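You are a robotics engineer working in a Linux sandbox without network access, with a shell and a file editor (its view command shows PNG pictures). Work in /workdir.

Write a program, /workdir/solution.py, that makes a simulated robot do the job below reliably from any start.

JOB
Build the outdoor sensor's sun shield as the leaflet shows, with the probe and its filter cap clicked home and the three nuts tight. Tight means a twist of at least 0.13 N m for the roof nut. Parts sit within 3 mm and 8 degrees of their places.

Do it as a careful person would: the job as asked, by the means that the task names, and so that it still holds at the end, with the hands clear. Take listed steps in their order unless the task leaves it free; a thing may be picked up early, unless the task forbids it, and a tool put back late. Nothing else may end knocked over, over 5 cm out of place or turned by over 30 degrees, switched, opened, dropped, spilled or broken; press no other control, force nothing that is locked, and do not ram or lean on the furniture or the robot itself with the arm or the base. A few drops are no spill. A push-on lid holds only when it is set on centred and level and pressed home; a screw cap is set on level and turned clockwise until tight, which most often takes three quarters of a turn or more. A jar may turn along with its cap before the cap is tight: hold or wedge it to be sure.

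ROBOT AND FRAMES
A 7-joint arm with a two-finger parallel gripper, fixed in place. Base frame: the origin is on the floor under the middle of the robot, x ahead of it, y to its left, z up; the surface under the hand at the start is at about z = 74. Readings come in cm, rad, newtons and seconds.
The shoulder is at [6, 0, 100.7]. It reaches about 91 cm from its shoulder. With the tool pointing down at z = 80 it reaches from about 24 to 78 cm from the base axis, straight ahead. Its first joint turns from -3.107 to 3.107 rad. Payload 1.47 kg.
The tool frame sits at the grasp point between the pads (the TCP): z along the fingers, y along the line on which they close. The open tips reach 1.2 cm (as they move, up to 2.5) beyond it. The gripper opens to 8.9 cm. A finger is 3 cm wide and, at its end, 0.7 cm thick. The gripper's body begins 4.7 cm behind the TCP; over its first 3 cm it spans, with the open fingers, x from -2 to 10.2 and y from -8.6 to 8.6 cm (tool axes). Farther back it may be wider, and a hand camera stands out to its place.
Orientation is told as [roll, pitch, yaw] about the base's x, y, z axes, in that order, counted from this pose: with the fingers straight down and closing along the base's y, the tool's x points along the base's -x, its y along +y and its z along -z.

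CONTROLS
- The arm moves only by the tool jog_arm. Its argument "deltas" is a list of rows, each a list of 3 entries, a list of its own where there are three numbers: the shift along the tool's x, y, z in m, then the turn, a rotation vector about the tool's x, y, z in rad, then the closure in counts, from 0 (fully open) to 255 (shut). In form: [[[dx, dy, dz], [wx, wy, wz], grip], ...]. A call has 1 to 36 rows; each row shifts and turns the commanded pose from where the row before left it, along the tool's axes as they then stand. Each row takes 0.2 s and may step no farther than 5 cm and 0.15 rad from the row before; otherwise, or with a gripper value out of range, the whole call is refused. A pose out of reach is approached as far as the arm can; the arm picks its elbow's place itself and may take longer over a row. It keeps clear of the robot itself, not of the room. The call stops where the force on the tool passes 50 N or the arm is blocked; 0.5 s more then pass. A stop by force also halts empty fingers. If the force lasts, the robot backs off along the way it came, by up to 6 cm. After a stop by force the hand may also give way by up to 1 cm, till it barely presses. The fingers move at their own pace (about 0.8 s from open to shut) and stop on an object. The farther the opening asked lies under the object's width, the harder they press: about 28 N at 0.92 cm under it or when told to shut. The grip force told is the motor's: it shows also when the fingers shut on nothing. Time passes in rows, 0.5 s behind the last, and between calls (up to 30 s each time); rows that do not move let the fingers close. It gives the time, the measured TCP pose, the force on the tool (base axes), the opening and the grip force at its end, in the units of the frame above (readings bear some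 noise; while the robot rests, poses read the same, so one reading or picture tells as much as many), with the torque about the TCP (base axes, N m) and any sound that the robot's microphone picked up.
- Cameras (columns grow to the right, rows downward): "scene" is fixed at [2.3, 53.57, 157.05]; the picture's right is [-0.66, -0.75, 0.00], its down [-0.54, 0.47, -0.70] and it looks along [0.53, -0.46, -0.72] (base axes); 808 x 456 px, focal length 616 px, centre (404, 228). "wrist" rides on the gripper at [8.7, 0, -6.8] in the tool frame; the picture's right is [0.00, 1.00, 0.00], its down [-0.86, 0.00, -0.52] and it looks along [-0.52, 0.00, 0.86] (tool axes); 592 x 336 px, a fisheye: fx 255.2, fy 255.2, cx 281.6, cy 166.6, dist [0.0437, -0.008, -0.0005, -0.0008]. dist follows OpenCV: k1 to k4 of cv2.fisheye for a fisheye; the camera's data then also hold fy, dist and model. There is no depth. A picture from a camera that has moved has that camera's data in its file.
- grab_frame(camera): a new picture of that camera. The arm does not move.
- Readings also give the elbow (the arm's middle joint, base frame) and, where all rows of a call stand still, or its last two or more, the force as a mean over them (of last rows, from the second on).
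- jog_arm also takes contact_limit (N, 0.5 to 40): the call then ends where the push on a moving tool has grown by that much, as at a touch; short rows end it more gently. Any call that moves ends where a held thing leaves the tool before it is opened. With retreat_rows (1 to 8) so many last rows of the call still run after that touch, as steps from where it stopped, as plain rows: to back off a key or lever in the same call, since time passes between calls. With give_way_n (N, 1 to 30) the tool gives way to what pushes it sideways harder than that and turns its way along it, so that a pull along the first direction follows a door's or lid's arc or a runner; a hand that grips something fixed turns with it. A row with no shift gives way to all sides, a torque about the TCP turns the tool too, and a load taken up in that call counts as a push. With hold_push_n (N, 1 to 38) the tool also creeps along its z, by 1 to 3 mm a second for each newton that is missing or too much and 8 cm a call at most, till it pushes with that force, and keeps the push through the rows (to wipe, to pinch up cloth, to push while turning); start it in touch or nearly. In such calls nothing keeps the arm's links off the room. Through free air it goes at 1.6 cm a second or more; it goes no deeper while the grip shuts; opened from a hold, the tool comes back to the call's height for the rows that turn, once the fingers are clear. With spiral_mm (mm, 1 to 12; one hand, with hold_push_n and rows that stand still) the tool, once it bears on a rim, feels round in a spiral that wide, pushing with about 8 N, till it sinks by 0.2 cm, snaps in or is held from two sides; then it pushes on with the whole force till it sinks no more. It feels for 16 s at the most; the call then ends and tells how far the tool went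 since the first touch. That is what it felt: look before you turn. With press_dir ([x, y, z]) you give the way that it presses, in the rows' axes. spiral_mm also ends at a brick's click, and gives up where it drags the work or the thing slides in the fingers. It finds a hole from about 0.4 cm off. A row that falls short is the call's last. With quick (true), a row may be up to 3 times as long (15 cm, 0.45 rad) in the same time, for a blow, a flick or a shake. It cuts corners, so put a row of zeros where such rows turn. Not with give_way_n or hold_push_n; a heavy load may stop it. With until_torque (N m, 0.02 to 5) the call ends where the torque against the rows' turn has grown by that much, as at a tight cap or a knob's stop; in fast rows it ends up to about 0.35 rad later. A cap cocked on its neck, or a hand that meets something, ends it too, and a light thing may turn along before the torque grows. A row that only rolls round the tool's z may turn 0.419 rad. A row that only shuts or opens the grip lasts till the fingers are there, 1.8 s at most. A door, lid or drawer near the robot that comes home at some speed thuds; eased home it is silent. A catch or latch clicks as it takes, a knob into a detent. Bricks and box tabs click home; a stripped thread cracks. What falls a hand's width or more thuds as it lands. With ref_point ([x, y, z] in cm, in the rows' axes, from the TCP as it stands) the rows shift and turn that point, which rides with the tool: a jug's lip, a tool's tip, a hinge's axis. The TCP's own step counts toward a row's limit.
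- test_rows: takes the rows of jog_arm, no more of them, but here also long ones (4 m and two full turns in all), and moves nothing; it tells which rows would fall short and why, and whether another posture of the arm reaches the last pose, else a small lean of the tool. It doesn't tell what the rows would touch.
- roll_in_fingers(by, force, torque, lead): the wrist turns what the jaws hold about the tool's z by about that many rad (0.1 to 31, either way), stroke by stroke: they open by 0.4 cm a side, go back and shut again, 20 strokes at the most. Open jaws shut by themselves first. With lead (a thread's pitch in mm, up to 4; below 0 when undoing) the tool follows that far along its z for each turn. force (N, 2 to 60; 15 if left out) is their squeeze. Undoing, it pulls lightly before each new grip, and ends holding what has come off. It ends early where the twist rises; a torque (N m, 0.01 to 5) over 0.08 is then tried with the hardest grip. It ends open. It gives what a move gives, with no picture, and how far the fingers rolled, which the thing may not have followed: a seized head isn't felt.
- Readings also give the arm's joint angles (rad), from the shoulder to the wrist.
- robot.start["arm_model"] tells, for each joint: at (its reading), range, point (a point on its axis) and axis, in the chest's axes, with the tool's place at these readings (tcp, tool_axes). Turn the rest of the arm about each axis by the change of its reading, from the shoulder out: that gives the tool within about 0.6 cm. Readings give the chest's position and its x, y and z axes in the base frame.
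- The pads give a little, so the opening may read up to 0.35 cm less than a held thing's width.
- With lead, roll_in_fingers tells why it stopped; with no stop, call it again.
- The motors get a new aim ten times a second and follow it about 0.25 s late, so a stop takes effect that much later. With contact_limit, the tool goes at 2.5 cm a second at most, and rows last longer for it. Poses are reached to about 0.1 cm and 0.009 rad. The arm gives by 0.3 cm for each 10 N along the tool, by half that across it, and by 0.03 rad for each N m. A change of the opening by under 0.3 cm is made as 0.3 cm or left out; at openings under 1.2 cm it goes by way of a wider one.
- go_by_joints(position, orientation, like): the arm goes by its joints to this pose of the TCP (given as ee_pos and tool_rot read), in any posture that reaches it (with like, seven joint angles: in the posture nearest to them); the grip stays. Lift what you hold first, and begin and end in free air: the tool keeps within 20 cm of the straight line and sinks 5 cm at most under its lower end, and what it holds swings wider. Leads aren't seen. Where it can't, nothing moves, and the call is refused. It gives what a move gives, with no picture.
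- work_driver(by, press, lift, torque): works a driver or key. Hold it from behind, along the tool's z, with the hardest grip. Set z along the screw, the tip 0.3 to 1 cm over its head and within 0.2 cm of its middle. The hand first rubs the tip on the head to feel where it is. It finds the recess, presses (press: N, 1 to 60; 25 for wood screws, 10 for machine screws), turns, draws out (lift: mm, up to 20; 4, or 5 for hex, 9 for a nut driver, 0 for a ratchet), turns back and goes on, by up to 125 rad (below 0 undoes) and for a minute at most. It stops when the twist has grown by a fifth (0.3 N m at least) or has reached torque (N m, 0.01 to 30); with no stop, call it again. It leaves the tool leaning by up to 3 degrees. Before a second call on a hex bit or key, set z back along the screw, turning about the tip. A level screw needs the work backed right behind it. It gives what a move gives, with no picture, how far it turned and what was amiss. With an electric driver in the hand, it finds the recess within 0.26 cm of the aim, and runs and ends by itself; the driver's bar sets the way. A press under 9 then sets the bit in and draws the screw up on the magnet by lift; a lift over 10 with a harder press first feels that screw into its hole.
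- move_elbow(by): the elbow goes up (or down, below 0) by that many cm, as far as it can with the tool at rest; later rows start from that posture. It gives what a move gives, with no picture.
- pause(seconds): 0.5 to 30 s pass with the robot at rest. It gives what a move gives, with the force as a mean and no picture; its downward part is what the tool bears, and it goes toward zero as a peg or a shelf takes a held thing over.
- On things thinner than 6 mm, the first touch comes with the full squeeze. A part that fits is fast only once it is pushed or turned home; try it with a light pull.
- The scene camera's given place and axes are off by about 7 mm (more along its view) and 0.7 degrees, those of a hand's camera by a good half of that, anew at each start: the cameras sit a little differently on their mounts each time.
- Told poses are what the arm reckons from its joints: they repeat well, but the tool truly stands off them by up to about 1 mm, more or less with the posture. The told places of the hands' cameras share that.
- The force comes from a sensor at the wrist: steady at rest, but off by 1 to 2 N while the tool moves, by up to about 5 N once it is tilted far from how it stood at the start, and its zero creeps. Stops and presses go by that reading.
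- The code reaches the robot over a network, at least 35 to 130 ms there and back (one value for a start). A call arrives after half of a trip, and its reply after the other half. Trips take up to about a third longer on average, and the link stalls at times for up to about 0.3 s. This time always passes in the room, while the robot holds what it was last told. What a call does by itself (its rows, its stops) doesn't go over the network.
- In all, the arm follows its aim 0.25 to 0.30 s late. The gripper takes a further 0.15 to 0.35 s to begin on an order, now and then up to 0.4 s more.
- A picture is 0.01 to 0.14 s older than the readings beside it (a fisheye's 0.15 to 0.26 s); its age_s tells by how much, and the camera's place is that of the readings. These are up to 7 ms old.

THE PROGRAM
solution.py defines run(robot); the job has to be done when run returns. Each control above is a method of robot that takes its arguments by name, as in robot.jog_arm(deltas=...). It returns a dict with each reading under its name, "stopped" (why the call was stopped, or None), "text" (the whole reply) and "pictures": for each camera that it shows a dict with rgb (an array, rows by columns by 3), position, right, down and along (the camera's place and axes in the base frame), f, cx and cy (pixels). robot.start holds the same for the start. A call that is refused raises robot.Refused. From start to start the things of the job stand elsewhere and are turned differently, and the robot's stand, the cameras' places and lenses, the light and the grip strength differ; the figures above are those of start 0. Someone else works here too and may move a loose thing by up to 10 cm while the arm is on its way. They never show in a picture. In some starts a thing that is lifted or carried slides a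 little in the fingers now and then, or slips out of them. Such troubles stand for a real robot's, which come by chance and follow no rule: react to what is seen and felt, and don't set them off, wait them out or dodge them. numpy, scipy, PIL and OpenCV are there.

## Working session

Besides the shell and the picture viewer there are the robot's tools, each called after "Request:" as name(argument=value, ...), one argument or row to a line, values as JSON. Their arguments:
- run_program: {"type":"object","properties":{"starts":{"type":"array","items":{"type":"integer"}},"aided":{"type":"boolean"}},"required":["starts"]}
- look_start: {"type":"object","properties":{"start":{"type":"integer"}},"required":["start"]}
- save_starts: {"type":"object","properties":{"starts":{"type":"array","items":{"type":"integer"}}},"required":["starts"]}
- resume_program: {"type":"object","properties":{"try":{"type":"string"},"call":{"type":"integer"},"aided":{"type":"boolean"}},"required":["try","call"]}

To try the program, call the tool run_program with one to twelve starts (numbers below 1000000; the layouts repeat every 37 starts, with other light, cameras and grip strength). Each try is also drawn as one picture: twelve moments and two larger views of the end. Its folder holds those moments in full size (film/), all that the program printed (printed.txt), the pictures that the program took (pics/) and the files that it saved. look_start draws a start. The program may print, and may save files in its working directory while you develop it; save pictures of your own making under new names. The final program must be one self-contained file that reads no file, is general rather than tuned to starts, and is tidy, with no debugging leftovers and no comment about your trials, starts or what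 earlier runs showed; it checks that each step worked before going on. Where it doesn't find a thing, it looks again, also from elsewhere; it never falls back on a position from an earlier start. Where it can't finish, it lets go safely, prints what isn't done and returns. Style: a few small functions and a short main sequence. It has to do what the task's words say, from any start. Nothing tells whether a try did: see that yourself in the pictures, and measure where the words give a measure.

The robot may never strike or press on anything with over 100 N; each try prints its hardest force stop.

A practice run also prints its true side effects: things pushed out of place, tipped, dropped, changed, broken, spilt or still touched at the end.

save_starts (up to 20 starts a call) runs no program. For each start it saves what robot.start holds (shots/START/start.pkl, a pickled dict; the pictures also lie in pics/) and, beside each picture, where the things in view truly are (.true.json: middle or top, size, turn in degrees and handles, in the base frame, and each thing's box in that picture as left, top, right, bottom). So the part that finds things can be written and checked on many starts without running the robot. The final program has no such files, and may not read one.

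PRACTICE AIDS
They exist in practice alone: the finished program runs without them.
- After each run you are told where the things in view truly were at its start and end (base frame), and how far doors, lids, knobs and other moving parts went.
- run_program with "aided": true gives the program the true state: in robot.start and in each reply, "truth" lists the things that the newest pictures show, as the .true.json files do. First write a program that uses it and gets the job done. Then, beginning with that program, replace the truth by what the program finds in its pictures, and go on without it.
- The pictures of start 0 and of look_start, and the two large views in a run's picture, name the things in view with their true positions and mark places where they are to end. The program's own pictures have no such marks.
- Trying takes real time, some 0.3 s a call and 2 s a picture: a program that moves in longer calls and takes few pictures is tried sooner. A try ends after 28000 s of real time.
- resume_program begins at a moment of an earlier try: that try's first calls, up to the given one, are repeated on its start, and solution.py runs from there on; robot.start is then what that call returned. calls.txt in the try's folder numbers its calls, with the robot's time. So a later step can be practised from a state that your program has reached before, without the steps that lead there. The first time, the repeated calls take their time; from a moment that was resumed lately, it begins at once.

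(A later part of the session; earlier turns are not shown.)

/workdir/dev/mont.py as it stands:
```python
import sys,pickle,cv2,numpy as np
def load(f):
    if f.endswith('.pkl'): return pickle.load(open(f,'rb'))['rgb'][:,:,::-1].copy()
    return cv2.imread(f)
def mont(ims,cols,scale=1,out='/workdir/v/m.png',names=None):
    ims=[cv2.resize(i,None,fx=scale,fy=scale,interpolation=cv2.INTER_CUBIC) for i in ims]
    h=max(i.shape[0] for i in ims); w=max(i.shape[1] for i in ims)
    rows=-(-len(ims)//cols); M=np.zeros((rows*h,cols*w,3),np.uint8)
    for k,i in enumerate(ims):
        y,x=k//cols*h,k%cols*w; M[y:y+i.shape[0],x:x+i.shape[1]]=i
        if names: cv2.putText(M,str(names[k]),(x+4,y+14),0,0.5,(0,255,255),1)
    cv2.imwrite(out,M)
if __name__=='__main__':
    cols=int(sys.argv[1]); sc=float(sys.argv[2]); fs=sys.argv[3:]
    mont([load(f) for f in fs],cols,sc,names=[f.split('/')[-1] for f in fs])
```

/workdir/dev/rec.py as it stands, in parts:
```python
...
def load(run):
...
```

Request:
run_program(
  starts=[5,6,11,12,19,21,23,24,25,30,32,34],
  aided=true,
)

```text
start 5: the program ran to its end; ended at 1564 s after 679 calls; force stops 0; side effects: none; picture: runs/024_start5/film.png
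truly, at the start (base frame, cm): shield foot middle [60.7, -3.1, 82.9], turned -89.0 degrees; louvre ring middle [57.5, 16.8, 76.2], turned -75.0 degrees; louvre ring middle [57.4, 30.5, 76.2], turned -121.0 degrees; louvre ring middle [71.0, 17.0, 76.2], turned -48.0 degrees; louvre ring middle [57.9, -23.2, 76.2], turned -98.0 degrees; louvre ring middle [58.0, -36.9, 76.2], turned -62.0 degrees; louvre ring middle [70.9, 30.7, 76.2], turned -137.0 degrees; shut louvre middle [80.3, -39.9, 76.2], turned 40.0 degrees; roof sleeve middle [54.1, 6.8, 75.9], turned -89.0 degrees; roof sleeve middle [51.9, 2.0, 75.9], turned -140.0 degrees; roof sleeve middle [64.1, 6.9, 75.9], turned -89.0 degrees; shield roof middle [71.4, -23.0, 76.2], turned -106.0 degrees; sensor probe middle [70.8, -13.0, 78.3], turned -89.0 degrees; filter cap middle [77.0, -2.4, 75.8], turned -88.0 degrees; roof nut middle [54.3, -13.2, 76.1], turned -89.0 degrees; roof nut middle [59.3, -13.1, 76.1], turned -89.0 degrees
truly, at the end (base frame, cm): shield foot middle [60.6, -3.2, 82.9], turned -89.0 degrees; louvre ring middle [60.6, -3.2, 79.6], turned 150.0 degrees; louvre ring middle [60.6, -3.2, 82.8], turned 151.0 degrees; louvre ring middle [60.6, -3.2, 81.2], turned -89.0 degrees; louvre ring middle [60.6, -3.3, 78.0], turned -89.0 degrees; louvre ring middle [60.6, -3.2, 84.4], turned -89.0 degrees; louvre ring middle [60.6, -3.3, 86.0], turned 152.0 degrees; shield roof middle [60.6, -3.2, 90.2], turned -89.0 degrees; roof nut middle [63.8, -3.1, 91.3], turned 25.0 degrees; roof nut middle [59.0, -6.0, 91.3], turned -56.0 degrees; roof nut middle [58.9, -0.4, 91.3], turned -5.0 degrees; sun shield board middle [66.7, -3.1, 75.1], turned -89.0 degrees; sun shield leaflet middle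 [94.6, -3.5, 87.3], turned -91.0 degrees
done 1563.8

start 6: the program ran to its end; ended at 1364 s after 642 calls; force stops 0; side effects: none; picture: runs/024_start6/film.png
truly, at the start (base frame, cm): shield foot middle [62.0, -5.0, 82.9], turned -90.0 degrees; louvre ring middle [59.0, 15.0, 76.2], turned -76.0 degrees; louvre ring middle [59.0, 28.7, 76.2], turned -122.0 degrees; louvre ring middle [72.5, 15.0, 76.2], turned -49.0 degrees; louvre ring middle [59.0, -25.0, 76.2], turned -99.0 degrees; louvre ring middle [59.0, -38.7, 76.2], turned -63.0 degrees; louvre ring middle [72.5, 28.7, 76.2], turned -138.0 degrees; shut louvre middle [72.5, -38.7, 76.2], turned -70.0 degrees; roof sleeve middle [55.5, 5.0, 75.9], turned -90.0 degrees; roof sleeve middle [51.1, 0.9, 74.9], turned 79.0 degrees; roof sleeve middle [65.5, 5.0, 75.9], turned -90.0 degrees; shield roof middle [72.5, -25.0, 76.2], turned -107.0 degrees; sensor probe middle [72.0, -15.0, 78.3], turned -90.0 degrees; filter cap middle [74.6, -0.5, 75.8], turned 109.0 degrees; roof nut middle [55.5, -15.0, 76.1], turned -90.0 degrees; roof nut middle [51.2, -8.0, 75.1], turned 77.0 degrees
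truly, at the end (base frame, cm): shield foot middle [62.0, -5.0, 82.9], turned -90.0 degrees; louvre ring middle [62.0, -5.0, 78.0], turned 150.0 degrees; louvre ring middle [62.0, -5.0, 82.8], turned 150.0 degrees; louvre ring middle [62.1, -5.0, 81.2], turned -90.0 degrees; louvre ring middle [62.0, -4.9, 79.6], turned -90.0 degrees; louvre ring middle [62.0, -5.1, 84.4], turned -90.0 degrees; louvre ring middle [62.0, -5.1, 86.0], turned 150.0 degrees; shut louvre middle [62.0, -5.1, 87.6], turned -90.0 degrees; roof sleeve middle [59.4, 1.2, 75.6], turned 32.0 degrees; roof sleeve middle [60.3, -2.2, 88.9], turned -68.0 degrees; roof sleeve middle [65.2, -5.0, 88.9], turned -155.0 degrees; shield roof middle [72.5, -25.0, 76.2], turned -107.0 degrees; roof nut middle [55.5, -15.0, 76.1], turned -90.0 degrees; roof nut middle [51.2, -8.0, 75.1], turned 77.0 degrees; roof nut middle [65.5, -15.0, 76.1], turned -90.0 degrees; sun shield board middle [68.0, -5.0, 75.1], turned -90.0 degrees
sleeve: it slipped out of the fingers; looking again
sleeve: the fingers cannot get at it; looking again
sleeve: the fingers cannot get at it; looking again
sleeve: the fingers cannot get at it; looking again
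sleeve: the fingers cannot get at it; looking again
sleeve: the fingers cannot get at it; looking again
sleeve: the fingers cannot get at it; looking again
sleeve: the fingers cannot get at it; looking again
sleeve: the fingers cannot get at it; looking again
sleeve: the fingers cannot get at it; looking again
sol.GiveUp: the sleeve could not be fitted

start 11: the program ran to its end; ended at 2012 s after 795 calls; force stops 0; side effects: none; picture: runs/024_start11/film.png
truly, at the start (base frame, cm): shield foot middle [60.9, -9.7, 82.9], turned -91.0 degrees; louvre ring middle [58.1, 10.4, 76.2], turned -77.0 degrees; louvre ring middle [58.3, 24.1, 76.2], turned -123.0 degrees; louvre ring middle [71.6, 10.2, 76.2], turned -50.0 degrees; louvre ring middle [57.7, -29.6, 76.2], turned -100.0 degrees; louvre ring middle [57.5, -43.3, 76.2], turned -64.0 degrees; louvre ring middle [71.8, 23.9, 76.2], turned -139.0 degrees; shut louvre middle [71.0, -43.5, 76.2], turned -71.0 degrees; roof sleeve middle [54.5, 0.4, 75.9], turned -91.0 degrees; roof sleeve middle [59.5, 0.3, 75.9], turned -91.0 degrees; roof sleeve middle [64.5, 0.3, 75.9], turned -91.0 degrees; shield roof middle [71.2, -29.8, 76.2], turned -108.0 degrees; sensor probe middle [70.8, -19.8, 78.3], turned -91.0 degrees; filter cap middle [73.9, -8.5, 75.8], turned 110.0 degrees; roof nut middle [54.3, -19.6, 76.1], turned -91.0 degrees; roof nut middle [59.3, -19.7, 76.1], turned -91.0 degrees
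truly, at the end (base frame, cm): shield foot middle [60.9, -9.8, 82.9], turned -90.0 degrees; louvre ring middle [60.9, -9.8, 79.6], turned -91.0 degrees; louvre ring middle [60.9, -9.8, 82.8], turned 150.0 degrees; louvre ring middle [60.8, -9.8, 81.2], turned 150.0 degrees; louvre ring middle [60.9, -9.9, 78.0], turned -91.0 degrees; louvre ring middle [60.9, -9.8, 84.4], turned -90.0 degrees; louvre ring middle [60.9, -9.8, 86.0], turned 150.0 degrees; shut louvre middle [60.9, -9.8, 87.6], turned 30.0 degrees; roof sleeve middle [59.3, -12.6, 88.9], turned 144.0 degrees; roof sleeve middle [59.3, -7.0, 88.9], turned -139.0 degrees; shield roof middle [60.9, -9.8, 90.2], turned -91.0 degrees; roof nut middle [64.2, -9.8, 91.3], turned 54.0 degrees; roof nut middle [59.3, -19.7, 76.1], turned -91.0 degrees; roof nut middle [59.3, -7.0, 91.3], turned 55.0 degrees; sun shield board middle [66.9, -9.8, 75.1], turned -91.0 degrees
ring: it is not where it was; looking again
nut: the hand does not get over it; looking again
nut: the hand does not get over it; looking again
nut: the hand does not get over it; looking again
nut: the hand does not get over it; looking again
nut: the hand does not get over it; looking again
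nut: the hand does not get over it; looking again
nut: the hand does not get over it; looking again
nut: the hand does not get over it; looking again
nut: the hand does not get over it; looking again
nut: the hand does not get over it; looking again
sol.GiveUp: the nut could not be fitted

start 12: the program ran to its end; ended at 1119 s after 625 calls; force stops 0; side effects: none; picture: runs/024_start12/film.png
truly, at the start (base frame, cm): shield foot middle [61.3, -10.2, 82.9], turned -89.0 degrees; louvre ring middle [58.0, 9.7, 76.2], turned -75.0 degrees; louvre ring middle [57.8, 23.4, 76.2], turned -121.0 degrees; louvre ring middle [71.5, 9.9, 76.2], turned -48.0 degrees; louvre ring middle [58.6, -30.3, 76.2], turned -98.0 degrees; louvre ring middle [58.9, -44.0, 76.2], turned -62.0 degrees; louvre ring middle [79.0, 26.3, 76.2], turned -18.0 degrees; shut louvre middle [72.4, -43.8, 76.2], turned -69.0 degrees; roof sleeve middle [54.7, -0.3, 75.9], turned -89.0 degrees; roof sleeve middle [59.7, -0.3, 75.9], turned -89.0 degrees; roof sleeve middle [64.7, -0.2, 75.9], turned -89.0 degrees; shield roof middle [72.1, -30.1, 76.2], turned -106.0 degrees; sensor probe middle [71.5, -20.1, 78.3], turned -89.0 degrees; filter cap middle [74.8, -6.7, 75.8], turned 142.0 degrees; roof nut middle [55.0, -20.3, 76.1], turned -89.0 degrees; roof nut middle [60.0, -20.3, 76.1], turned -89.0 degrees
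truly, at the end (base frame, cm): shield foot middle [61.4, -10.3, 82.9], turned -89.0 degrees; louvre ring middle [61.4, -10.2, 79.6], turned -89.0 degrees; louvre ring middle [61.4, -10.3, 82.8], turned 150.0 degrees; louvre ring middle [61.4, -10.3, 81.2], turned -90.0 degrees; louvre ring middle [61.3, -10.3, 78.0], turned -89.0 degrees; louvre ring middle [61.4, -10.4, 86.0], turned 151.0 degrees; shut louvre middle [61.4, -10.4, 87.6], turned 31.0 degrees; roof sleeve middle [59.7, -13.1, 88.9], turned 176.0 degrees; roof sleeve middle [64.5, -10.3, 88.9], turned -164.0 degrees; roof sleeve middle [59.7, -7.5, 88.9], turned -155.0 degrees; shield roof middle [42.6, -16.8, 75.2], turned 63.0 degrees; roof nut middle [55.0, -20.3, 76.1], turned -89.0 degrees; roof nut middle [60.0, -20.3, 76.1], turned -89.0 degrees; roof nut middle [65.0, -20.2, 76.1], turned -89.0 degrees; sun shield board middle [67.3, -10.2, 75.1], turned -89.0 degrees; sun shield leaflet middle [95.0, -10.0, 87.3], turned -90.0 degrees
roof: it slipped out of the fingers; looking again
sol.GiveUp: no roof is to be seen

start 19: the program ran to its end; ended at 1502 s after 664 calls; force stops 0; side effects: none; picture: runs/024_start19/film.png
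truly, at the start (base frame, cm): shield foot middle [62.0, -15.0, 82.9], turned -90.0 degrees; louvre ring middle [59.0, 5.0, 76.2], turned -76.0 degrees; louvre ring middle [59.0, 18.7, 76.2], turned -122.0 degrees; louvre ring middle [72.5, 5.0, 76.2], turned -49.0 degrees; louvre ring middle [59.0, -35.0, 76.2], turned -99.0 degrees; louvre ring middle [59.0, -48.7, 76.2], turned -63.0 degrees; louvre ring middle [72.5, 18.7, 76.2], turned -138.0 degrees; shut louvre middle [72.5, -48.7, 76.2], turned -70.0 degrees; roof sleeve middle [55.5, -5.0, 75.9], turned -90.0 degrees; roof sleeve middle [60.5, -5.0, 75.9], turned -90.0 degrees; roof sleeve middle [65.5, -5.0, 75.9], turned -90.0 degrees; shield roof middle [72.5, -35.0, 76.2], turned -107.0 degrees; sensor probe middle [72.0, -25.0, 78.3], turned -90.0 degrees; filter cap middle [71.6, -20.5, 75.8], turned 64.0 degrees; roof nut middle [55.5, -25.0, 76.1], turned -90.0 degrees; roof nut middle [51.1, -23.9, 75.1], turned -6.0 degrees
truly, at the end (base frame, cm): shield foot middle [61.9, -15.1, 82.9], turned -91.0 degrees; louvre ring middle [61.9, -15.1, 79.6], turned -91.0 degrees; louvre ring middle [61.9, -15.0, 82.8], turned 149.0 degrees; louvre ring middle [62.0, -15.2, 81.2], turned -91.0 degrees; louvre ring middle [61.9, -15.1, 78.0], turned -91.0 degrees; louvre ring middle [62.0, -15.0, 84.4], turned -91.0 degrees; louvre ring middle [62.0, -15.1, 86.0], turned 149.0 degrees; shut louvre middle [61.9, -15.0, 87.6], turned 148.0 degrees; shield roof middle [61.9, -15.0, 90.2], turned -91.0 degrees; roof nut middle [60.4, -12.2, 91.3], turned 30.0 degrees; roof nut middle [60.3, -17.8, 91.3], turned 110.0 degrees; roof nut middle [65.2, -15.1, 91.3], turned -37.0 degrees; sun shield board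 middle [68.0, -15.0, 75.1], turned -90.0 degrees; sun shield leaflet middle [95.3, -13.0, 87.3], turned -90.0 degrees
done 1502.3

start 21: the program ran to its end; ended at 1680 s after 721 calls; force stops 0; side effects: none; picture: runs/024_start21/film.png
truly, at the start (base frame, cm): shield foot middle [57.0, -15.0, 82.9], turned -90.0 degrees; louvre ring middle [54.0, 5.0, 76.2], turned -76.0 degrees; louvre ring middle [54.0, 18.7, 76.2], turned -122.0 degrees; louvre ring middle [67.5, 5.0, 76.2], turned -49.0 degrees; louvre ring middle [54.0, -35.0, 76.2], turned -99.0 degrees; louvre ring middle [54.0, -48.7, 76.2], turned -63.0 degrees; louvre ring middle [67.5, 18.7, 76.2], turned -138.0 degrees; shut louvre middle [67.5, -48.7, 76.2], turned -70.0 degrees; roof sleeve middle [50.5, -5.0, 75.9], turned -90.0 degrees; roof sleeve middle [55.5, -5.0, 75.9], turned -90.0 degrees; roof sleeve middle [46.0, -17.1, 74.9], turned -100.0 degrees; shield roof middle [67.5, -35.0, 76.2], turned -107.0 degrees; sensor probe middle [67.0, -25.0, 78.3], turned -90.0 degrees; filter cap middle [75.4, -20.4, 75.8], turned 51.0 degrees; roof nut middle [50.5, -25.0, 76.1], turned -90.0 degrees; roof nut middle [48.6, -20.5, 76.1], turned -104.0 degrees
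truly, at the end (base frame, cm): shield foot middle [56.8, -15.0, 82.9], turned -88.0 degrees; louvre ring middle [56.8, -15.1, 78.0], turned -88.0 degrees; louvre ring middle [56.9, -15.0, 82.8], turned 152.0 degrees; louvre ring middle [56.9, -15.0, 81.2], turned -88.0 degrees; louvre ring middle [56.8, -14.9, 79.6], turned -88.0 degrees; louvre ring middle [56.9, -15.1, 84.4], turned -88.0 degrees; louvre ring middle [56.8, -15.1, 86.0], turned 152.0 degrees; shut louvre middle [56.8, -15.1, 87.6], turned 152.0 degrees; shield roof middle [56.8, -15.1, 90.2], turned -88.0 degrees; roof nut middle [55.1, -12.2, 91.3], turned -39.0 degrees; roof nut middle [55.3, -17.9, 91.3], turned -146.0 degrees; roof nut middle [60.1, -14.9, 91.3], turned -20.0 degrees; sun shield board middle [63.0, -15.0, 75.1], turned -90.0 degrees; sun shield leaflet middle [90.2, -14.5, 87.3], turned -90.0 degrees
cap: it is not where it was; looking again
nut: it slipped out of the fingers; looking again
done 1679.9

start 23: the program ran to its end; ended at 1467 s after 642 calls; force stops 0; side effects: none; picture: runs/024_start23/film.png
truly, at the start (base frame, cm): shield foot middle [57.0, 0.0, 82.9], turned -90.0 degrees; louvre ring middle [54.0, 20.0, 76.2], turned -76.0 degrees; louvre ring middle [54.0, 33.7, 76.2], turned -122.0 degrees; louvre ring middle [67.5, 20.0, 76.2], turned -49.0 degrees; louvre ring middle [54.0, -20.0, 76.2], turned -99.0 degrees; louvre ring middle [54.0, -33.7, 76.2], turned -63.0 degrees; louvre ring middle [67.5, 33.7, 76.2], turned -138.0 degrees; shut louvre middle [74.4, -36.1, 76.2], turned 179.0 degrees; roof sleeve middle [50.5, 10.0, 75.9], turned -90.0 degrees; roof sleeve middle [55.5, 10.0, 75.9], turned -90.0 degrees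; roof sleeve middle [60.5, 10.0, 75.9], turned -90.0 degrees; shield roof middle [67.5, -20.0, 76.2], turned -107.0 degrees; sensor probe middle [67.0, -10.0, 78.3], turned -90.0 degrees; filter cap middle [73.8, 4.3, 75.8], turned 64.0 degrees; roof nut middle [46.0, -9.9, 75.1], turned -30.0 degrees; roof nut middle [55.5, -10.0, 76.1], turned -90.0 degrees
truly, at the end (base frame, cm): shield foot middle [57.1, -0.1, 82.9], turned -90.0 degrees; louvre ring middle [57.1, -0.1, 78.0], turned -89.0 degrees; louvre ring middle [57.2, -0.1, 84.4], turned -90.0 degrees; louvre ring middle [57.1, -0.1, 81.2], turned 30.0 degrees; louvre ring middle [57.2, -0.1, 79.6], turned 30.0 degrees; louvre ring middle [57.1, -0.1, 82.8], turned -90.0 degrees; louvre ring middle [57.2, 0.0, 86.0], turned -90.0 degrees; shield roof middle [57.2, 0.0, 90.2], turned -90.0 degrees; roof nut middle [55.5, -2.9, 91.3], turned 89.0 degrees; roof nut middle [60.4, -0.1, 91.3], turned 22.0 degrees; roof nut middle [55.5, 2.7, 91.3], turned -73.0 degrees; sun shield board middle [63.0, 0.0, 75.1], turned -90.0 degrees; sun shield leaflet middle [90.0, 0.0, 87.3], turned -90.0 degrees
done 1467.3

start 24: the program ran to its end; ended at 1872 s after 824 calls; force stops 0; side effects: none; picture: runs/024_start24/film.png
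truly, at the start (base frame, cm): shield foot middle [57.0, -10.0, 82.9], turned -90.0 degrees; louvre ring middle [54.0, 10.0, 76.2], turned -76.0 degrees; louvre ring middle [54.0, 23.7, 76.2], turned -122.0 degrees; louvre ring middle [67.5, 10.0, 76.2], turned -49.0 degrees; louvre ring middle [54.0, -30.0, 76.2], turned -99.0 degrees; louvre ring middle [54.0, -43.7, 76.2], turned -63.0 degrees; louvre ring middle [67.5, 23.7, 76.2], turned -138.0 degrees; shut louvre middle [67.5, -43.7, 76.2], turned -70.0 degrees; roof sleeve middle [46.2, -14.9, 74.9], turned -23.0 degrees; roof sleeve middle [55.5, 0.0, 75.9], turned -90.0 degrees; roof sleeve middle [60.5, 0.0, 75.9], turned -90.0 degrees; shield roof middle [67.5, -30.0, 76.2], turned -107.0 degrees; sensor probe middle [67.0, -20.0, 78.3], turned -90.0 degrees; filter cap middle [77.2, -11.1, 75.8], turned -63.0 degrees; roof nut middle [50.5, -20.0, 76.1], turned -90.0 degrees; roof nut middle [55.5, -20.0, 76.1], turned -90.0 degrees
truly, at the end (base frame, cm): shield foot middle [57.1, -10.0, 82.9], turned -90.0 degrees; louvre ring middle [57.0, -10.0, 78.0], turned -91.0 degrees; louvre ring middle [57.1, -10.1, 82.8], turned 150.0 degrees; louvre ring middle [57.1, -10.1, 81.2], turned -90.0 degrees; louvre ring middle [57.1, -9.9, 79.6], turned -91.0 degrees; louvre ring middle [57.1, -10.1, 84.4], turned -90.0 degrees; louvre ring middle [57.1, -9.9, 86.0], turned 150.0 degrees; shut louvre middle [57.1, -9.9, 87.6], turned 150.0 degrees; roof sleeve middle [55.4, -12.7, 88.9], turned 141.0 degrees; shield roof middle [57.1, -10.0, 90.2], turned -90.0 degrees; roof nut middle [55.5, -7.2, 91.3], turned -12.0 degrees; roof nut middle [60.3, -10.0, 91.3], turned 7.0 degrees; roof nut middle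 [59.7, -18.4, 75.9], turned -145.0 degrees; sun shield board middle [63.0, -10.0, 75.1], turned -90.0 degrees; sun shield leaflet middle [90.0, -10.0, 87.3], turned -90.0 degrees; purple t-shirt middle [55.4, -69.1, 78.6], its own corners (two of the hem, then the upper outer ends) [[65.2, -73.4, 74.2], [62.0, -71.5, 74.1], [65.0, -65.2, 77.1], [65.0, -66.5, 74.4]], the middle of its top edge [49.5, -67.0, 81.9], 12% lying open
ring: it slipped out of the fingers; looking again
nut: it slipped out of the fingers; looking again
nut: the fingers cannot get at it; looking again
nut: the fingers cannot get at it; looking again
nut: the fingers cannot get at it; looking again
nut: the fingers cannot get at it; looking again
nut: the fingers cannot get at it; looking again
nut: the fingers cannot get at it; looking again
nut: the fingers cannot get at it; looking again
nut: the fingers cannot get at it; looking again
nut: the fingers cannot get at it; looking again
sol.GiveUp: the nut could not be fitted

start 25: the program ran to its end; ended at 1933 s after 869 calls; force stops 0; side effects: none; picture: runs/024_start25/film.png
truly, at the start (base frame, cm): shield foot middle [57.0, -20.0, 82.9], turned -90.0 degrees; louvre ring middle [54.0, 0.0, 76.2], turned -76.0 degrees; louvre ring middle [54.0, 13.7, 76.2], turned -122.0 degrees; louvre ring middle [67.5, 0.0, 76.2], turned -49.0 degrees; louvre ring middle [54.0, -40.0, 76.2], turned -99.0 degrees; louvre ring middle [54.0, -53.7, 76.2], turned -63.0 degrees; louvre ring middle [67.5, 13.7, 76.2], turned -138.0 degrees; shut louvre middle [67.5, -53.7, 76.2], turned -70.0 degrees; roof sleeve middle [50.5, -10.0, 75.9], turned -90.0 degrees; roof sleeve middle [46.3, -11.5, 74.9], turned 66.0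 degrees; roof sleeve middle [60.5, -10.0, 75.9], turned -90.0 degrees; shield roof middle [67.5, -40.0, 76.2], turned -107.0 degrees; sensor probe middle [67.0, -30.0, 78.3], turned -90.0 degrees; filter cap middle [76.5, -13.0, 75.8], turned 25.0 degrees; roof nut middle [50.5, -30.0, 76.1], turned -90.0 degrees; roof nut middle [55.5, -30.0, 76.1], turned -90.0 degrees
truly, at the end (base frame, cm): shield foot middle [57.1, -20.0, 82.9], turned -90.0 degrees; louvre ring middle [57.1, -19.9, 86.0], turned 150.0 degrees; louvre ring middle [57.1, -20.0, 81.2], turned 151.0 degrees; louvre ring middle [57.1, -20.0, 79.6], turned -89.0 degrees; louvre ring middle [57.1, -20.0, 78.0], turned -89.0 degrees; louvre ring middle [57.1, -20.0, 82.8], turned -90.0 degrees; louvre ring middle [57.0, -20.0, 84.4], turned 150.0 degrees; shut louvre middle [57.0, -20.0, 87.6], turned 150.0 degrees; shield roof middle [57.1, -20.0, 90.2], turned -89.0 degrees; roof nut middle [55.5, -17.1, 91.3], turned 128.0 degrees; roof nut middle [55.4, -22.8, 91.3], turned 106.0 degrees; roof nut middle [60.3, -20.0, 91.3], turned -21.0 degrees; sun shield board middle [63.0, -20.0, 75.1], turned -90.0 degrees; sun shield leaflet middle [90.0, -20.0, 87.3], turned -90.0 degrees
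cap: it slipped out of the fingers; looking again
ring: the hand does not get over it; looking again
nut: the hand does not get over it; looking again
nut: it slipped out of the fingers; looking again
done 1932.6

start 30: the program ran to its end; ended at 1774 s after 780 calls; force stops 0; side effects: none; picture: runs/024_start30/film.png
truly, at the start (base frame, cm): shield foot middle [62.0, -5.0, 82.9], turned -90.0 degrees; louvre ring middle [59.0, 15.0, 76.2], turned -76.0 degrees; louvre ring middle [59.0, 28.7, 76.2], turned -122.0 degrees; louvre ring middle [72.5, 15.0, 76.2], turned -49.0 degrees; louvre ring middle [59.0, -25.0, 76.2], turned -99.0 degrees; louvre ring middle [59.0, -38.7, 76.2], turned -63.0 degrees; louvre ring middle [72.5, 28.7, 76.2], turned -138.0 degrees; shut louvre middle [72.5, -38.7, 76.2], turned -70.0 degrees; roof sleeve middle [55.5, 5.0, 75.9], turned -90.0 degrees; roof sleeve middle [49.2, 4.3, 74.6], turned -97.0 degrees; roof sleeve middle [65.5, 5.0, 75.9], turned -90.0 degrees; shield roof middle [72.5, -25.0, 76.2], turned -107.0 degrees; sensor probe middle [72.0, -15.0, 78.3], turned -90.0 degrees; filter cap middle [79.2, -6.0, 75.8], turned 92.0 degrees; roof nut middle [55.5, -15.0, 76.1], turned -90.0 degrees; roof nut middle [60.5, -15.0, 76.1], turned -90.0 degrees
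truly, at the end (base frame, cm): shield foot middle [62.3, -5.0, 82.9], turned -87.0 degrees; louvre ring middle [62.2, -5.1, 79.6], turned 154.0 degrees; louvre ring middle [62.2, -5.0, 82.8], turned 152.0 degrees; louvre ring middle [62.3, -5.0, 81.2], turned -86.0 degrees; louvre ring middle [62.2, -5.0, 78.0], turned -88.0 degrees; louvre ring middle [62.2, -5.0, 84.4], turned -87.0 degrees; louvre ring middle [62.2, -5.0, 86.0], turned 153.0 degrees; shield roof middle [62.3, -5.1, 90.2], turned -88.0 degrees; roof nut middle [60.8, -7.9, 91.3], turned 109.0 degrees; roof nut middle [65.5, -4.9, 91.3], turned 134.0 degrees; roof nut middle [60.5, -2.3, 91.3], turned -50.0 degrees; sun shield board middle [68.0, -5.0, 75.1], turned -90.0 degrees; sun shield leaflet middle [95.0, -5.0, 87.3], turned -90.0 degrees
sleeve: it slipped out of the fingers; looking again
done 1774.3

start 32: the program ran to its end; ended at 1513 s after 648 calls; force stops 0; side effects: none; picture: runs/024_start32/film.png
truly, at the start (base frame, cm): shield foot middle [57.0, -10.0, 82.9], turned -90.0 degrees; louvre ring middle [54.0, 10.0, 76.2], turned -76.0 degrees; louvre ring middle [54.0, 23.7, 76.2], turned -122.0 degrees; louvre ring middle [67.5, 10.0, 76.2], turned -49.0 degrees; louvre ring middle [54.0, -30.0, 76.2], turned -99.0 degrees; louvre ring middle [54.0, -43.7, 76.2], turned -63.0 degrees; louvre ring middle [67.5, 23.7, 76.2], turned -138.0 degrees; shut louvre middle [74.3, -44.4, 76.2], turned -178.0 degrees; roof sleeve middle [46.0, -10.2, 74.9], turned -64.0 degrees; roof sleeve middle [55.5, 0.0, 75.9], turned -90.0 degrees; roof sleeve middle [60.5, 0.0, 75.9], turned -90.0 degrees; shield roof middle [67.5, -30.0, 76.2], turned -107.0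 degrees; sensor probe middle [67.0, -20.0, 78.3], turned -90.0 degrees; filter cap middle [76.5, -8.5, 75.8], turned 88.0 degrees; roof nut middle [47.5, -15.6, 76.1], turned -87.0 degrees; roof nut middle [55.5, -20.0, 76.1], turned -90.0 degrees
truly, at the end (base frame, cm): shield foot middle [57.0, -10.1, 82.9], turned -91.0 degrees; louvre ring middle [57.0, -10.0, 78.0], turned -91.0 degrees; louvre ring middle [57.1, -10.1, 82.8], turned 149.0 degrees; louvre ring middle [57.1, -10.0, 81.2], turned -92.0 degrees; louvre ring middle [57.0, -10.0, 79.6], turned -91.0 degrees; louvre ring middle [57.1, -10.1, 84.4], turned -90.0 degrees; louvre ring middle [57.0, -10.1, 86.0], turned 149.0 degrees; shield roof middle [57.0, -10.2, 90.2], turned -91.0 degrees; roof nut middle [55.4, -12.9, 91.3], turned 142.0 degrees; roof nut middle [60.3, -10.1, 91.3], turned 6.0 degrees; roof nut middle [55.4, -7.2, 91.3], turned -75.0 degrees; sun shield board middle [63.0, -10.0, 75.1], turned -90.0 degrees; sun shield leaflet middle [90.0, -10.0, 87.3], turned -90.0 degrees
shut louvre: it slipped out of the fingers; looking again
done 1512.5

start 34: the program ran to its end; ended at 1568 s after 655 calls; force stops 0; side effects: none; picture: runs/024_start34/film.png
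truly, at the start (base frame, cm): shield foot middle [56.2, -3.6, 82.9], turned -90.0 degrees; louvre ring middle [53.1, 16.4, 76.2], turned -76.0 degrees; louvre ring middle [53.1, 30.1, 76.2], turned -122.0 degrees; louvre ring middle [66.6, 16.4, 76.2], turned -49.0 degrees; louvre ring middle [53.2, -23.6, 76.2], turned -99.0 degrees; louvre ring middle [53.2, -37.3, 76.2], turned -63.0 degrees; louvre ring middle [76.2, 31.7, 76.2], turned 9.0 degrees; shut louvre middle [66.7, -37.3, 76.2], turned -70.0 degrees; roof sleeve middle [49.6, 6.4, 75.9], turned -90.0 degrees; roof sleeve middle [46.2, 1.2, 75.9], turned 96.0 degrees; roof sleeve middle [59.6, 6.4, 75.9], turned -90.0 degrees; shield roof middle [66.7, -23.6, 76.2], turned -107.0 degrees; sensor probe middle [66.2, -13.6, 78.3], turned -90.0 degrees; filter cap middle [73.4, -9.6, 75.8], turned -133.0 degrees; roof nut middle [49.7, -13.6, 76.1], turned -90.0 degrees; roof nut middle [54.7, -13.6, 76.1], turned -90.0 degrees
truly, at the end (base frame, cm): shield foot middle [56.1, -3.6, 82.9], turned -90.0 degrees; louvre ring middle [56.1, -3.5, 79.6], turned 150.0 degrees; louvre ring middle [56.1, -3.6, 82.8], turned 150.0 degrees; louvre ring middle [56.1, -3.6, 81.2], turned -89.0 degrees; louvre ring middle [56.1, -3.7, 78.0], turned -90.0 degrees; louvre ring middle [56.1, -3.6, 84.4], turned -90.0 degrees; louvre ring middle [56.1, -3.6, 86.0], turned 150.0 degrees; shut louvre middle [56.1, -3.5, 87.6], turned -90.0 degrees; shield roof middle [56.1, -3.6, 90.2], turned -91.0 degrees; roof nut middle [54.5, -6.4, 91.3], turned 149.0 degrees; roof nut middle [59.4, -3.6, 91.3], turned 30.0 degrees; roof nut middle [54.5, -0.8, 91.3], turned -73.0 degrees; sun shield board middle [62.2, -3.6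, 75.1], turned -90.0 degrees; sun shield leaflet middle [90.0, -5.0, 87.3], turned -90.0 degrees
roof: it is not where it was; looking again
done 1567.6
```

```bash
cd /workdir
for s in 5 6 11 12 19 21 23 24 25 30 32 34; do echo "--- $s"; grep -E 'Error|thud|crack|leant' runs/024_start$s/log.txt | cut -c1-220 | head -8; done; ls runs/024_start5 | head -50
```

```text
--- 5
--- 6
--- 11
--- 12
#545 go_ travel<approach<thread_on<set_on t865 094540 [55.56, -16.56, 103.65] F [1.5, 3.3, 4.6] w 0.0 the held thing left the tool; the commanded pose is now the measured o {'heard': 'thud'}
--- 19
--- 21
--- 23
--- 24
#158 jog follow<travel t289 090106 [53.85, 9.08, 96.72] F [-0.1, -0.1, -0.6] w 2.27 stopped in row 8: the held thing left the tool; the commanded pose is  {'heard': 'thud'}
#613 jog follow<travel t1210 103309 [60.78, -20.57, 94.92] F [-0.1, 0.9, 0.6] w 0.0 stopped in row 7: the held thing left the tool; the commanded pose is  {'heard': 'thud'}
--- 25
#766 jog follow<travel t1598 111412 [54.9, -30.61, 103.68] F [1.2, -0.2, 0.9] w 0.0 stopped in row 11: the held thing left the tool; the commanded pose is {'heard': 'thud'}
--- 30
--- 32
--- 34
calls.txt
film
film.png
log.txt
pics
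printed.txt
rec00.pkl
rec01.pkl
rec02.pkl
solution.py
state00_c16_t53.9.pkl
state01_c57_t119.9.pkl
state02_c129_t227.0.pkl
state03_c162_t277.9.pkl
state04_c194_t323.6.pkl
state05_c227_t369.3.pkl
state06_c257_t418.7.pkl
state07_c285_t464.4.pkl
state08_c315_t507.3.pkl
state09_c365_t579.1.pkl
state10_c402_t654.9.pkl
state11_c438_t708.2.pkl
state12_c475_t768.4.pkl
state13_c505_t809.3.pkl
state14_c572_t1094.3.pkl
state15_c615_t1329.6.pkl
```

```bash
cd /workdir; for s in 5 19 21 ; do echo "--- $s"; grep -E '^#[0-9]+ rol' runs/024_start$s/log.txt | cut -c1-330; done
```

```text
--- 5
#568 rol screw_on<fit_part<build<run<<module> t994 100604 [63.99, -3.18, 94.41] F [0.0, 0.2, -0.6] w 3.14  {'fingers rolled': '13.998', 'strokes': '6'}
#569 rol screw_on<fit_part<build<run<<module> t1052 101815 [64.03, -3.15, 94.17] F [-0.1, 0.2, -0.7] w 3.14  {'fingers rolled': '13.998', 'strokes': '6'}
#570 rol screw_on<fit_part<build<run<<module> t1089 102536 [64.0, -3.12, 94.08] F [0.0, 0.4, -0.8] w 3.07 the twist at the wrist rose to the torque asked for {'fingers rolled': '8.046', 'strokes': '5'}
#611 rol screw_on<fit_part<build<run<<module> t1228 104209 [58.97, -0.38, 94.44] F [-0.2, 0.4, -1.0] w 3.14  {'fingers rolled': '13.998', 'strokes': '6'}
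#612 rol screw_on<fit_part<build<run<<module> t1278 105117 [58.96, -0.28, 94.29] F [-0.4, 0.6, -0.7] w 3.14  {'fingers rolled': '13.998', 'strokes': '6'}
#613 rol screw_on<fit_part<build<run<<module> t1325 105934 [58.93, -0.4, 94.23] F [-0.2, 0.7, -0.9] w 3.07 the twist at the wrist rose to the torque asked for {'fingers rolled': '8.779', 'strokes': '6'}
#674 rol screw_on<fit_part<build<run<<module> t1466 111512 [59.03, -6.07, 94.45] F [-0.4, 0.6, -1.0] w 3.2  {'fingers rolled': '13.998', 'strokes': '6'}
#675 rol screw_on<fit_part<build<run<<module> t1516 112417 [59.02, -5.99, 94.3] F [-0.1, 0.6, -1.0] w 3.2  {'fingers rolled': '13.998', 'strokes': '6'}
#676 rol screw_on<fit_part<build<run<<module> t1559 113118 [59.07, -6.12, 94.19] F [-0.3, 0.5, -1.0] w 3.2 the twist at the wrist rose to the torque asked for {'fingers rolled': '8.639', 'strokes': '5'}
--- 19
#573 rol screw_on<fit_part<build<run<<module> t970 101724 [65.33, -15.06, 94.55] F [0.5, 0.2, 1.1] w 3.14  {'fingers rolled': '13.998', 'strokes': '6'}
#574 rol screw_on<fit_part<build<run<<module> t1029 102833 [65.31, -15.04, 94.32] F [0.0, 0.0, 1.2] w 3.14  {'fingers rolled': '13.998', 'strokes': '6'}
#575 rol screw_on<fit_part<build<run<<module> t1066 103748 [65.33, -15.11, 94.25] F [0.0, -0.3, 0.8] w 3.07 the twist at the wrist rose to the torque asked for {'fingers rolled': '8.221', 'strokes': '5'}
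#614 rol screw_on<fit_part<build<run<<module> t1188 105242 [60.39, -12.16, 94.38] F [0.5, -0.2, 0.9] w 3.14  {'fingers rolled': '13.998', 'strokes': '6'}
#615 rol screw_on<fit_part<build<run<<module> t1240 110506 [60.42, -12.24, 94.3] F [0.3, -0.1, 0.7] w 3.14  {'fingers rolled': '13.998', 'strokes': '6'}
#616 rol screw_on<fit_part<build<run<<module> t1286 111805 [60.37, -12.2, 94.21] F [0.4, 0.0, 1.0] w 3.07 the twist at the wrist rose to the torque asked for {'fingers rolled': '8.5', 'strokes': '6'}
#659 rol screw_on<fit_part<build<run<<module> t1400 113014 [60.28, -17.84, 94.5] F [0.7, 0.3, 0.7] w 3.14  {'fingers rolled': '13.998', 'strokes': '6'}
#660 rol screw_on<fit_part<build<run<<module> t1452 114107 [60.31, -17.8, 94.44] F [0.5, 0.3, 0.9] w 3.14  {'fingers rolled': '13.998', 'strokes': '6'}
#661 rol screw_on<fit_part<build<run<<module> t1498 114946 [60.25, -17.86, 94.37] F [0.3, 0.3, 0.7] w 3.07 the twist at the wrist rose to the torque asked for {'fingers rolled': '8.535', 'strokes': '5'}
--- 21
#629 rol screw_on<fit_part<build<run<<module> t1136 100822 [60.27, -15.07, 94.47] F [0.1, -0.3, -0.4] w 3.14  {'fingers rolled': '13.998', 'strokes': '6'}
#630 rol screw_on<fit_part<build<run<<module> t1194 101927 [60.28, -15.01, 94.32] F [-0.1, -0.2, -0.1] w 3.14  {'fingers rolled': '13.998', 'strokes': '6'}
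#631 rol screw_on<fit_part<build<run<<module> t1232 102638 [60.3, -15.11, 94.26] F [0.0, -0.3, -0.3] w 3.07 the twist at the wrist rose to the torque asked for {'fingers rolled': '8.029', 'strokes': '5'}
#672 rol screw_on<fit_part<build<run<<module> t1356 104342 [55.1, -12.22, 94.39] F [-0.2, -0.2, -0.5] w 3.14  {'fingers rolled': '13.998', 'strokes': '6'}
#673 rol screw_on<fit_part<build<run<<module> t1405 105202 [55.1, -12.29, 94.21] F [-0.3, -0.1, -0.2] w 3.14  {'fingers rolled': '13.998', 'strokes': '6'}
#674 rol screw_on<fit_part<build<run<<module> t1452 110016 [55.07, -12.23, 94.08] F [-0.2, 0.1, -0.2] w 3.07 the twist at the wrist rose to the torque asked for {'fingers rolled': '8.5', 'strokes': '6'}
#716 rol screw_on<fit_part<build<run<<module> t1578 111624 [55.26, -17.95, 94.42] F [0.0, -0.2, -0.1] w 3.14  {'fingers rolled': '13.998', 'strokes': '6'}
#717 rol screw_on<fit_part<build<run<<module> t1629 112605 [55.23, -17.88, 94.33] F [-0.2, -0.1, -0.1] w 3.14  {'fingers rolled': '13.998', 'strokes': '6'}
#718 rol screw_on<fit_part<build<run<<module> t1675 113350 [55.21, -17.91, 94.2] F [-0.4, 0.2, -0.1] w 3.07 the twist at the wrist rose to the torque asked for {'fingers rolled': '8.535', 'strokes': '5'}
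```

```bash
cd /workdir; cat dev/h.py | head -70; python3 - <<'E'
import sys; sys.path.insert(0,'dev')
from rec import load
r=load('024_start5')
print(r[569][0], r[569][1]); print(r[569][2]['text'])
print([ {k:v for k,v in t.items() if k not in('box',)} for t in r[-1][2].get('truth',[]) if 'nut' in t['name']])
for i in range(len(r)-1,0,-1):
    if isinstance(r[i][2],dict) and r[i][2].get('truth'):
        print(i,[t for t in r[i][2]['truth'] if 'nut' in t['name'] or 'foot' in t['name']]); break
E
```

```text
import sys,glob,pickle,types,os,time
sys.path[:0]=['/workdir/dev','/workdir']
def build():
    src=''.join(open(f).read() for f in sorted(glob.glob('/workdir/src/[a-z]_*.py'))); t='/workdir/dev/sol%d.tmp'%os.getpid(); open(t,'w').write(src); os.replace(t,'/workdir/dev/sol.py')
build()
from sol import *
from mont import mont
np.set_printoptions(suppress=True,linewidth=170,precision=3)
def old(f,mount):
    d=pickle.load(open('/workdir/runs/'+f+'.pkl','rb')); T=np.eye(4)
    if 'R' in d: T[:3,:3]=d['R']; T[:3,3]=d['p']
    else: T[:3,:3]=np.column_stack([d['right'],d['down'],d['along']]); T=View(d).told@inv(CAM)
    v=View(d,mount,T,d.get('width',8.89)); v.truth=d.get('truth'); return v
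CAM=pose((8.7,0,-6.8)); CAM[:3,:3]=np.array([[0,1,0],[-.8555,0,-.5179],[-.5179,0,.8555]]).T
def draw(v,things,at=None,half=60,scale=4,blockers=(),reach=1.5):
    im=np.uint8(v.rgb[:,:,::-1]); 
    if at is None: o=np.zeros(2,int)
    else:
        o=np.round(v.project(np.array(at,float))).astype(int)-half; im=cv2.copyMakeBorder(im,*[600]*4,0)[o[1]+600:o[1]+600+2*half,o[0]+600:o[0]+600+2*half]
    im=cv2.resize(im,None,fx=scale,fy=scale,interpolation=cv2.INTER_CUBIC)
    for t in things:
        P,uv,n,_=v.outline(t,[*things,*blockers]); e,c=v.find_edges(uv,n,reach)
        for p,ee,cc in zip((uv-o+.5)*scale-.5,e,c):
            cv2.circle(im,(int(round(p[0])),int(round(p[1]))),1 if scale>2 else 0,(0,0,255) if cc<.3 else (0,255,0) if abs(ee)<.5 else (0,200,255),-1)
    return im
def show(t): return '%s %s yaw %.1f axis %s'%(t.kind,t.pose[:3,3],bearing(t.pose[:3,0])/DEG,t.axis)
def dims(V,things,blockers,reach=2):
    """per-circle (radius,height) refinement over several things of one kind"""
    R={}
    for d in things:
      for v in V:
        for j,pc in enumerate(d.pieces):
            P,uv,n,pull=v.outline(d,blockers,[pc]); e,c=v.find_edges(uv,n,reach); L=carry(inv(d.pose),P)-pc.at; r=np.hypot(L[:,0],L[:,1]); out=unit(L*[1,1,0])@d.pose[:3,:3].T
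            C=[*zip(pc.radii,pc.heights),(pc.bore,pc.heights[-1]),(pc.bore,pc.heights[0])]
            for k in range(len(P)):
                key=[(rr,hh) for rr,hh in C if abs(r[k]-rr)<1e-3 and abs(L[k,2]-hh)<1e-4] or [(round(r[k],2),-1)]
                R.setdefault((j>0,)+key[0],[]).append((pull[k]@out[k],pull[k]@d.axis,e[k],c[k]))
    for k,x in sorted(R.items()):
        x=np.array(x); w=x[:,3].copy()
        for it in range(6):
            s=np.linalg.solve((x[:,:2].T*w)@x[:,:2]+np.eye(2),(x[:,:2].T*w)@x[:,2]); w=x[:,3]/(1+((x[:,2]-x[:,:2]@s)/.5)**2)
        print('  ',d.kind,np.array(k[1:]),'->',k[1:]+s,'n',len(x),'clear %.2f'%x[:,3].mean(),'mad %.2f'%np.median(np.abs(x[:,2]-x[:,:2]@s)))
from rec import load
def views_of(run,mount=None):
    """wrist views of a recorded run, with .n (call number) and .truth"""
    R=load(run); mount=np.zeros(6) if mount is None else mount; V=[]; last=None; truth=[]
    for n,(name,k,o) in enumerate(R):
        if isinstance(o,str): continue
        if 'ee_pos' in o: last=o
        for t in o.get('truth',[]):
            if not any(u['name']==t['name'] and norm(np.subtract(u['centre'],t['centre']))<.3 for u in truth): truth.append(t)
        if name in('start','grab_frame') and 'wrist' in o['pictures']:
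            T=pose(last['ee_pos'],Rotation.from_euler('xyz',last['tool_rot']).as_rotvec())@hand(np.pi)
            v=View(o['pictures']['wrist'],mount,T,last['width']); v.n=n; V.append(v)
    return V,View(R[0][2]['pictures']['scene']),truth
NAMES={'shield foot':'foot','louvre ring':'ring','shut louvre':'shut louvre','shield roof':'roof','sensor probe':'probe','filter cap':'cap','roof sleeve':'sleeve','roof nut':'nut'}
def versus(things,truth):
    out=[]
    for t in things:
        c=[u for u in truth if NAMES.get(u['name'])==t.kind]
        m=carry(t.pose,(0,0,max(p.heights[-1] for p in t.pieces)/2))
        u=min(c,key=lambda u:norm(m-u['centre'])) if c else None
        if u is None or norm(m-u['centre'])>1.5: out.append('%s?%s'%(t.kind,m.round(1))); continue
        s='%s%s'%(t.kind[:2],(10*(m-u['centre'])).round().astype(int))
        if t.kind in DISCS: s+='%+.0f'%(wrap(bearing(t.pose[:3,0])-(u['yaw']+90)*DEG,120*DEG)/DEG)
        tilt=np.arccos(np.clip(t.axis[2],-1,1))/DEG
        if tilt>3 or u['tilt']: s+=' T%.0f/%.0f'%(tilt,u['tilt'])
        out.append(s)
    return ' '.join(out)
class Replay:
roll_in_fingers {'by': 14, 'force': 15, 'torque': 0.17, 'lead': 0.8}
time: 1052.2
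ee_pos: [64.03, -3.15, 94.17]
tool_rot: [0.019, -0.002, 2.913]
ft_force: [-0.1, 0.2, -0.7]
mean force: [-0.2, 0.41, -0.72]
moment: [-0.01, -0.03, -0.01]
width: 3.14
grip_force: 0.0
joint angles: [-0.01, 0.398, -0.044, 1.59, -0.002, 1.159, 0.178]
elbow: [22.22, -0.39, 125.69]
chest position: [0.01, -0.0, 100.69]
chest axes: [[1.0, 0.0, 0.0], [0.0, 1.0, 0.0], [0.0, 0.0, 1.0]]
fingers rolled: 13.998
strokes: 6
[{'name': 'roof nut', 'centre': [63.8, -3.1, 91.3], 'size': [2.1, 2.0, 2.2], 'yaw': 25.0, 'tilt': 0, 'foot_top_z': [90.2, 92.4]}, {'name': 'roof nut', 'centre': [59.0, -6.0, 91.3], 'size': [2.1, 2.0, 2.2], 'yaw': -56.0, 'tilt': 0, 'foot_top_z': [90.2, 92.4]}]
679 [{'name': 'shield foot', 'centre': [60.6, -3.2, 82.9], 'size': [11.6, 11.6, 15.8], 'yaw': -89.0, 'tilt': 0, 'foot_top_z': [75.0, 90.8]}, {'name': 'roof nut', 'centre': [63.8, -3.1, 91.3], 'size': [2.1, 2.0, 2.2], 'yaw': 25.0, 'tilt': 0, 'foot_top_z': [90.2, 92.4]}, {'name': 'roof nut', 'centre': [59.0, -6.0, 91.3], 'size': [2.1, 2.0, 2.2], 'yaw': -56.0, 'tilt': 0, 'foot_top_z': [90.2, 92.4]}]
```

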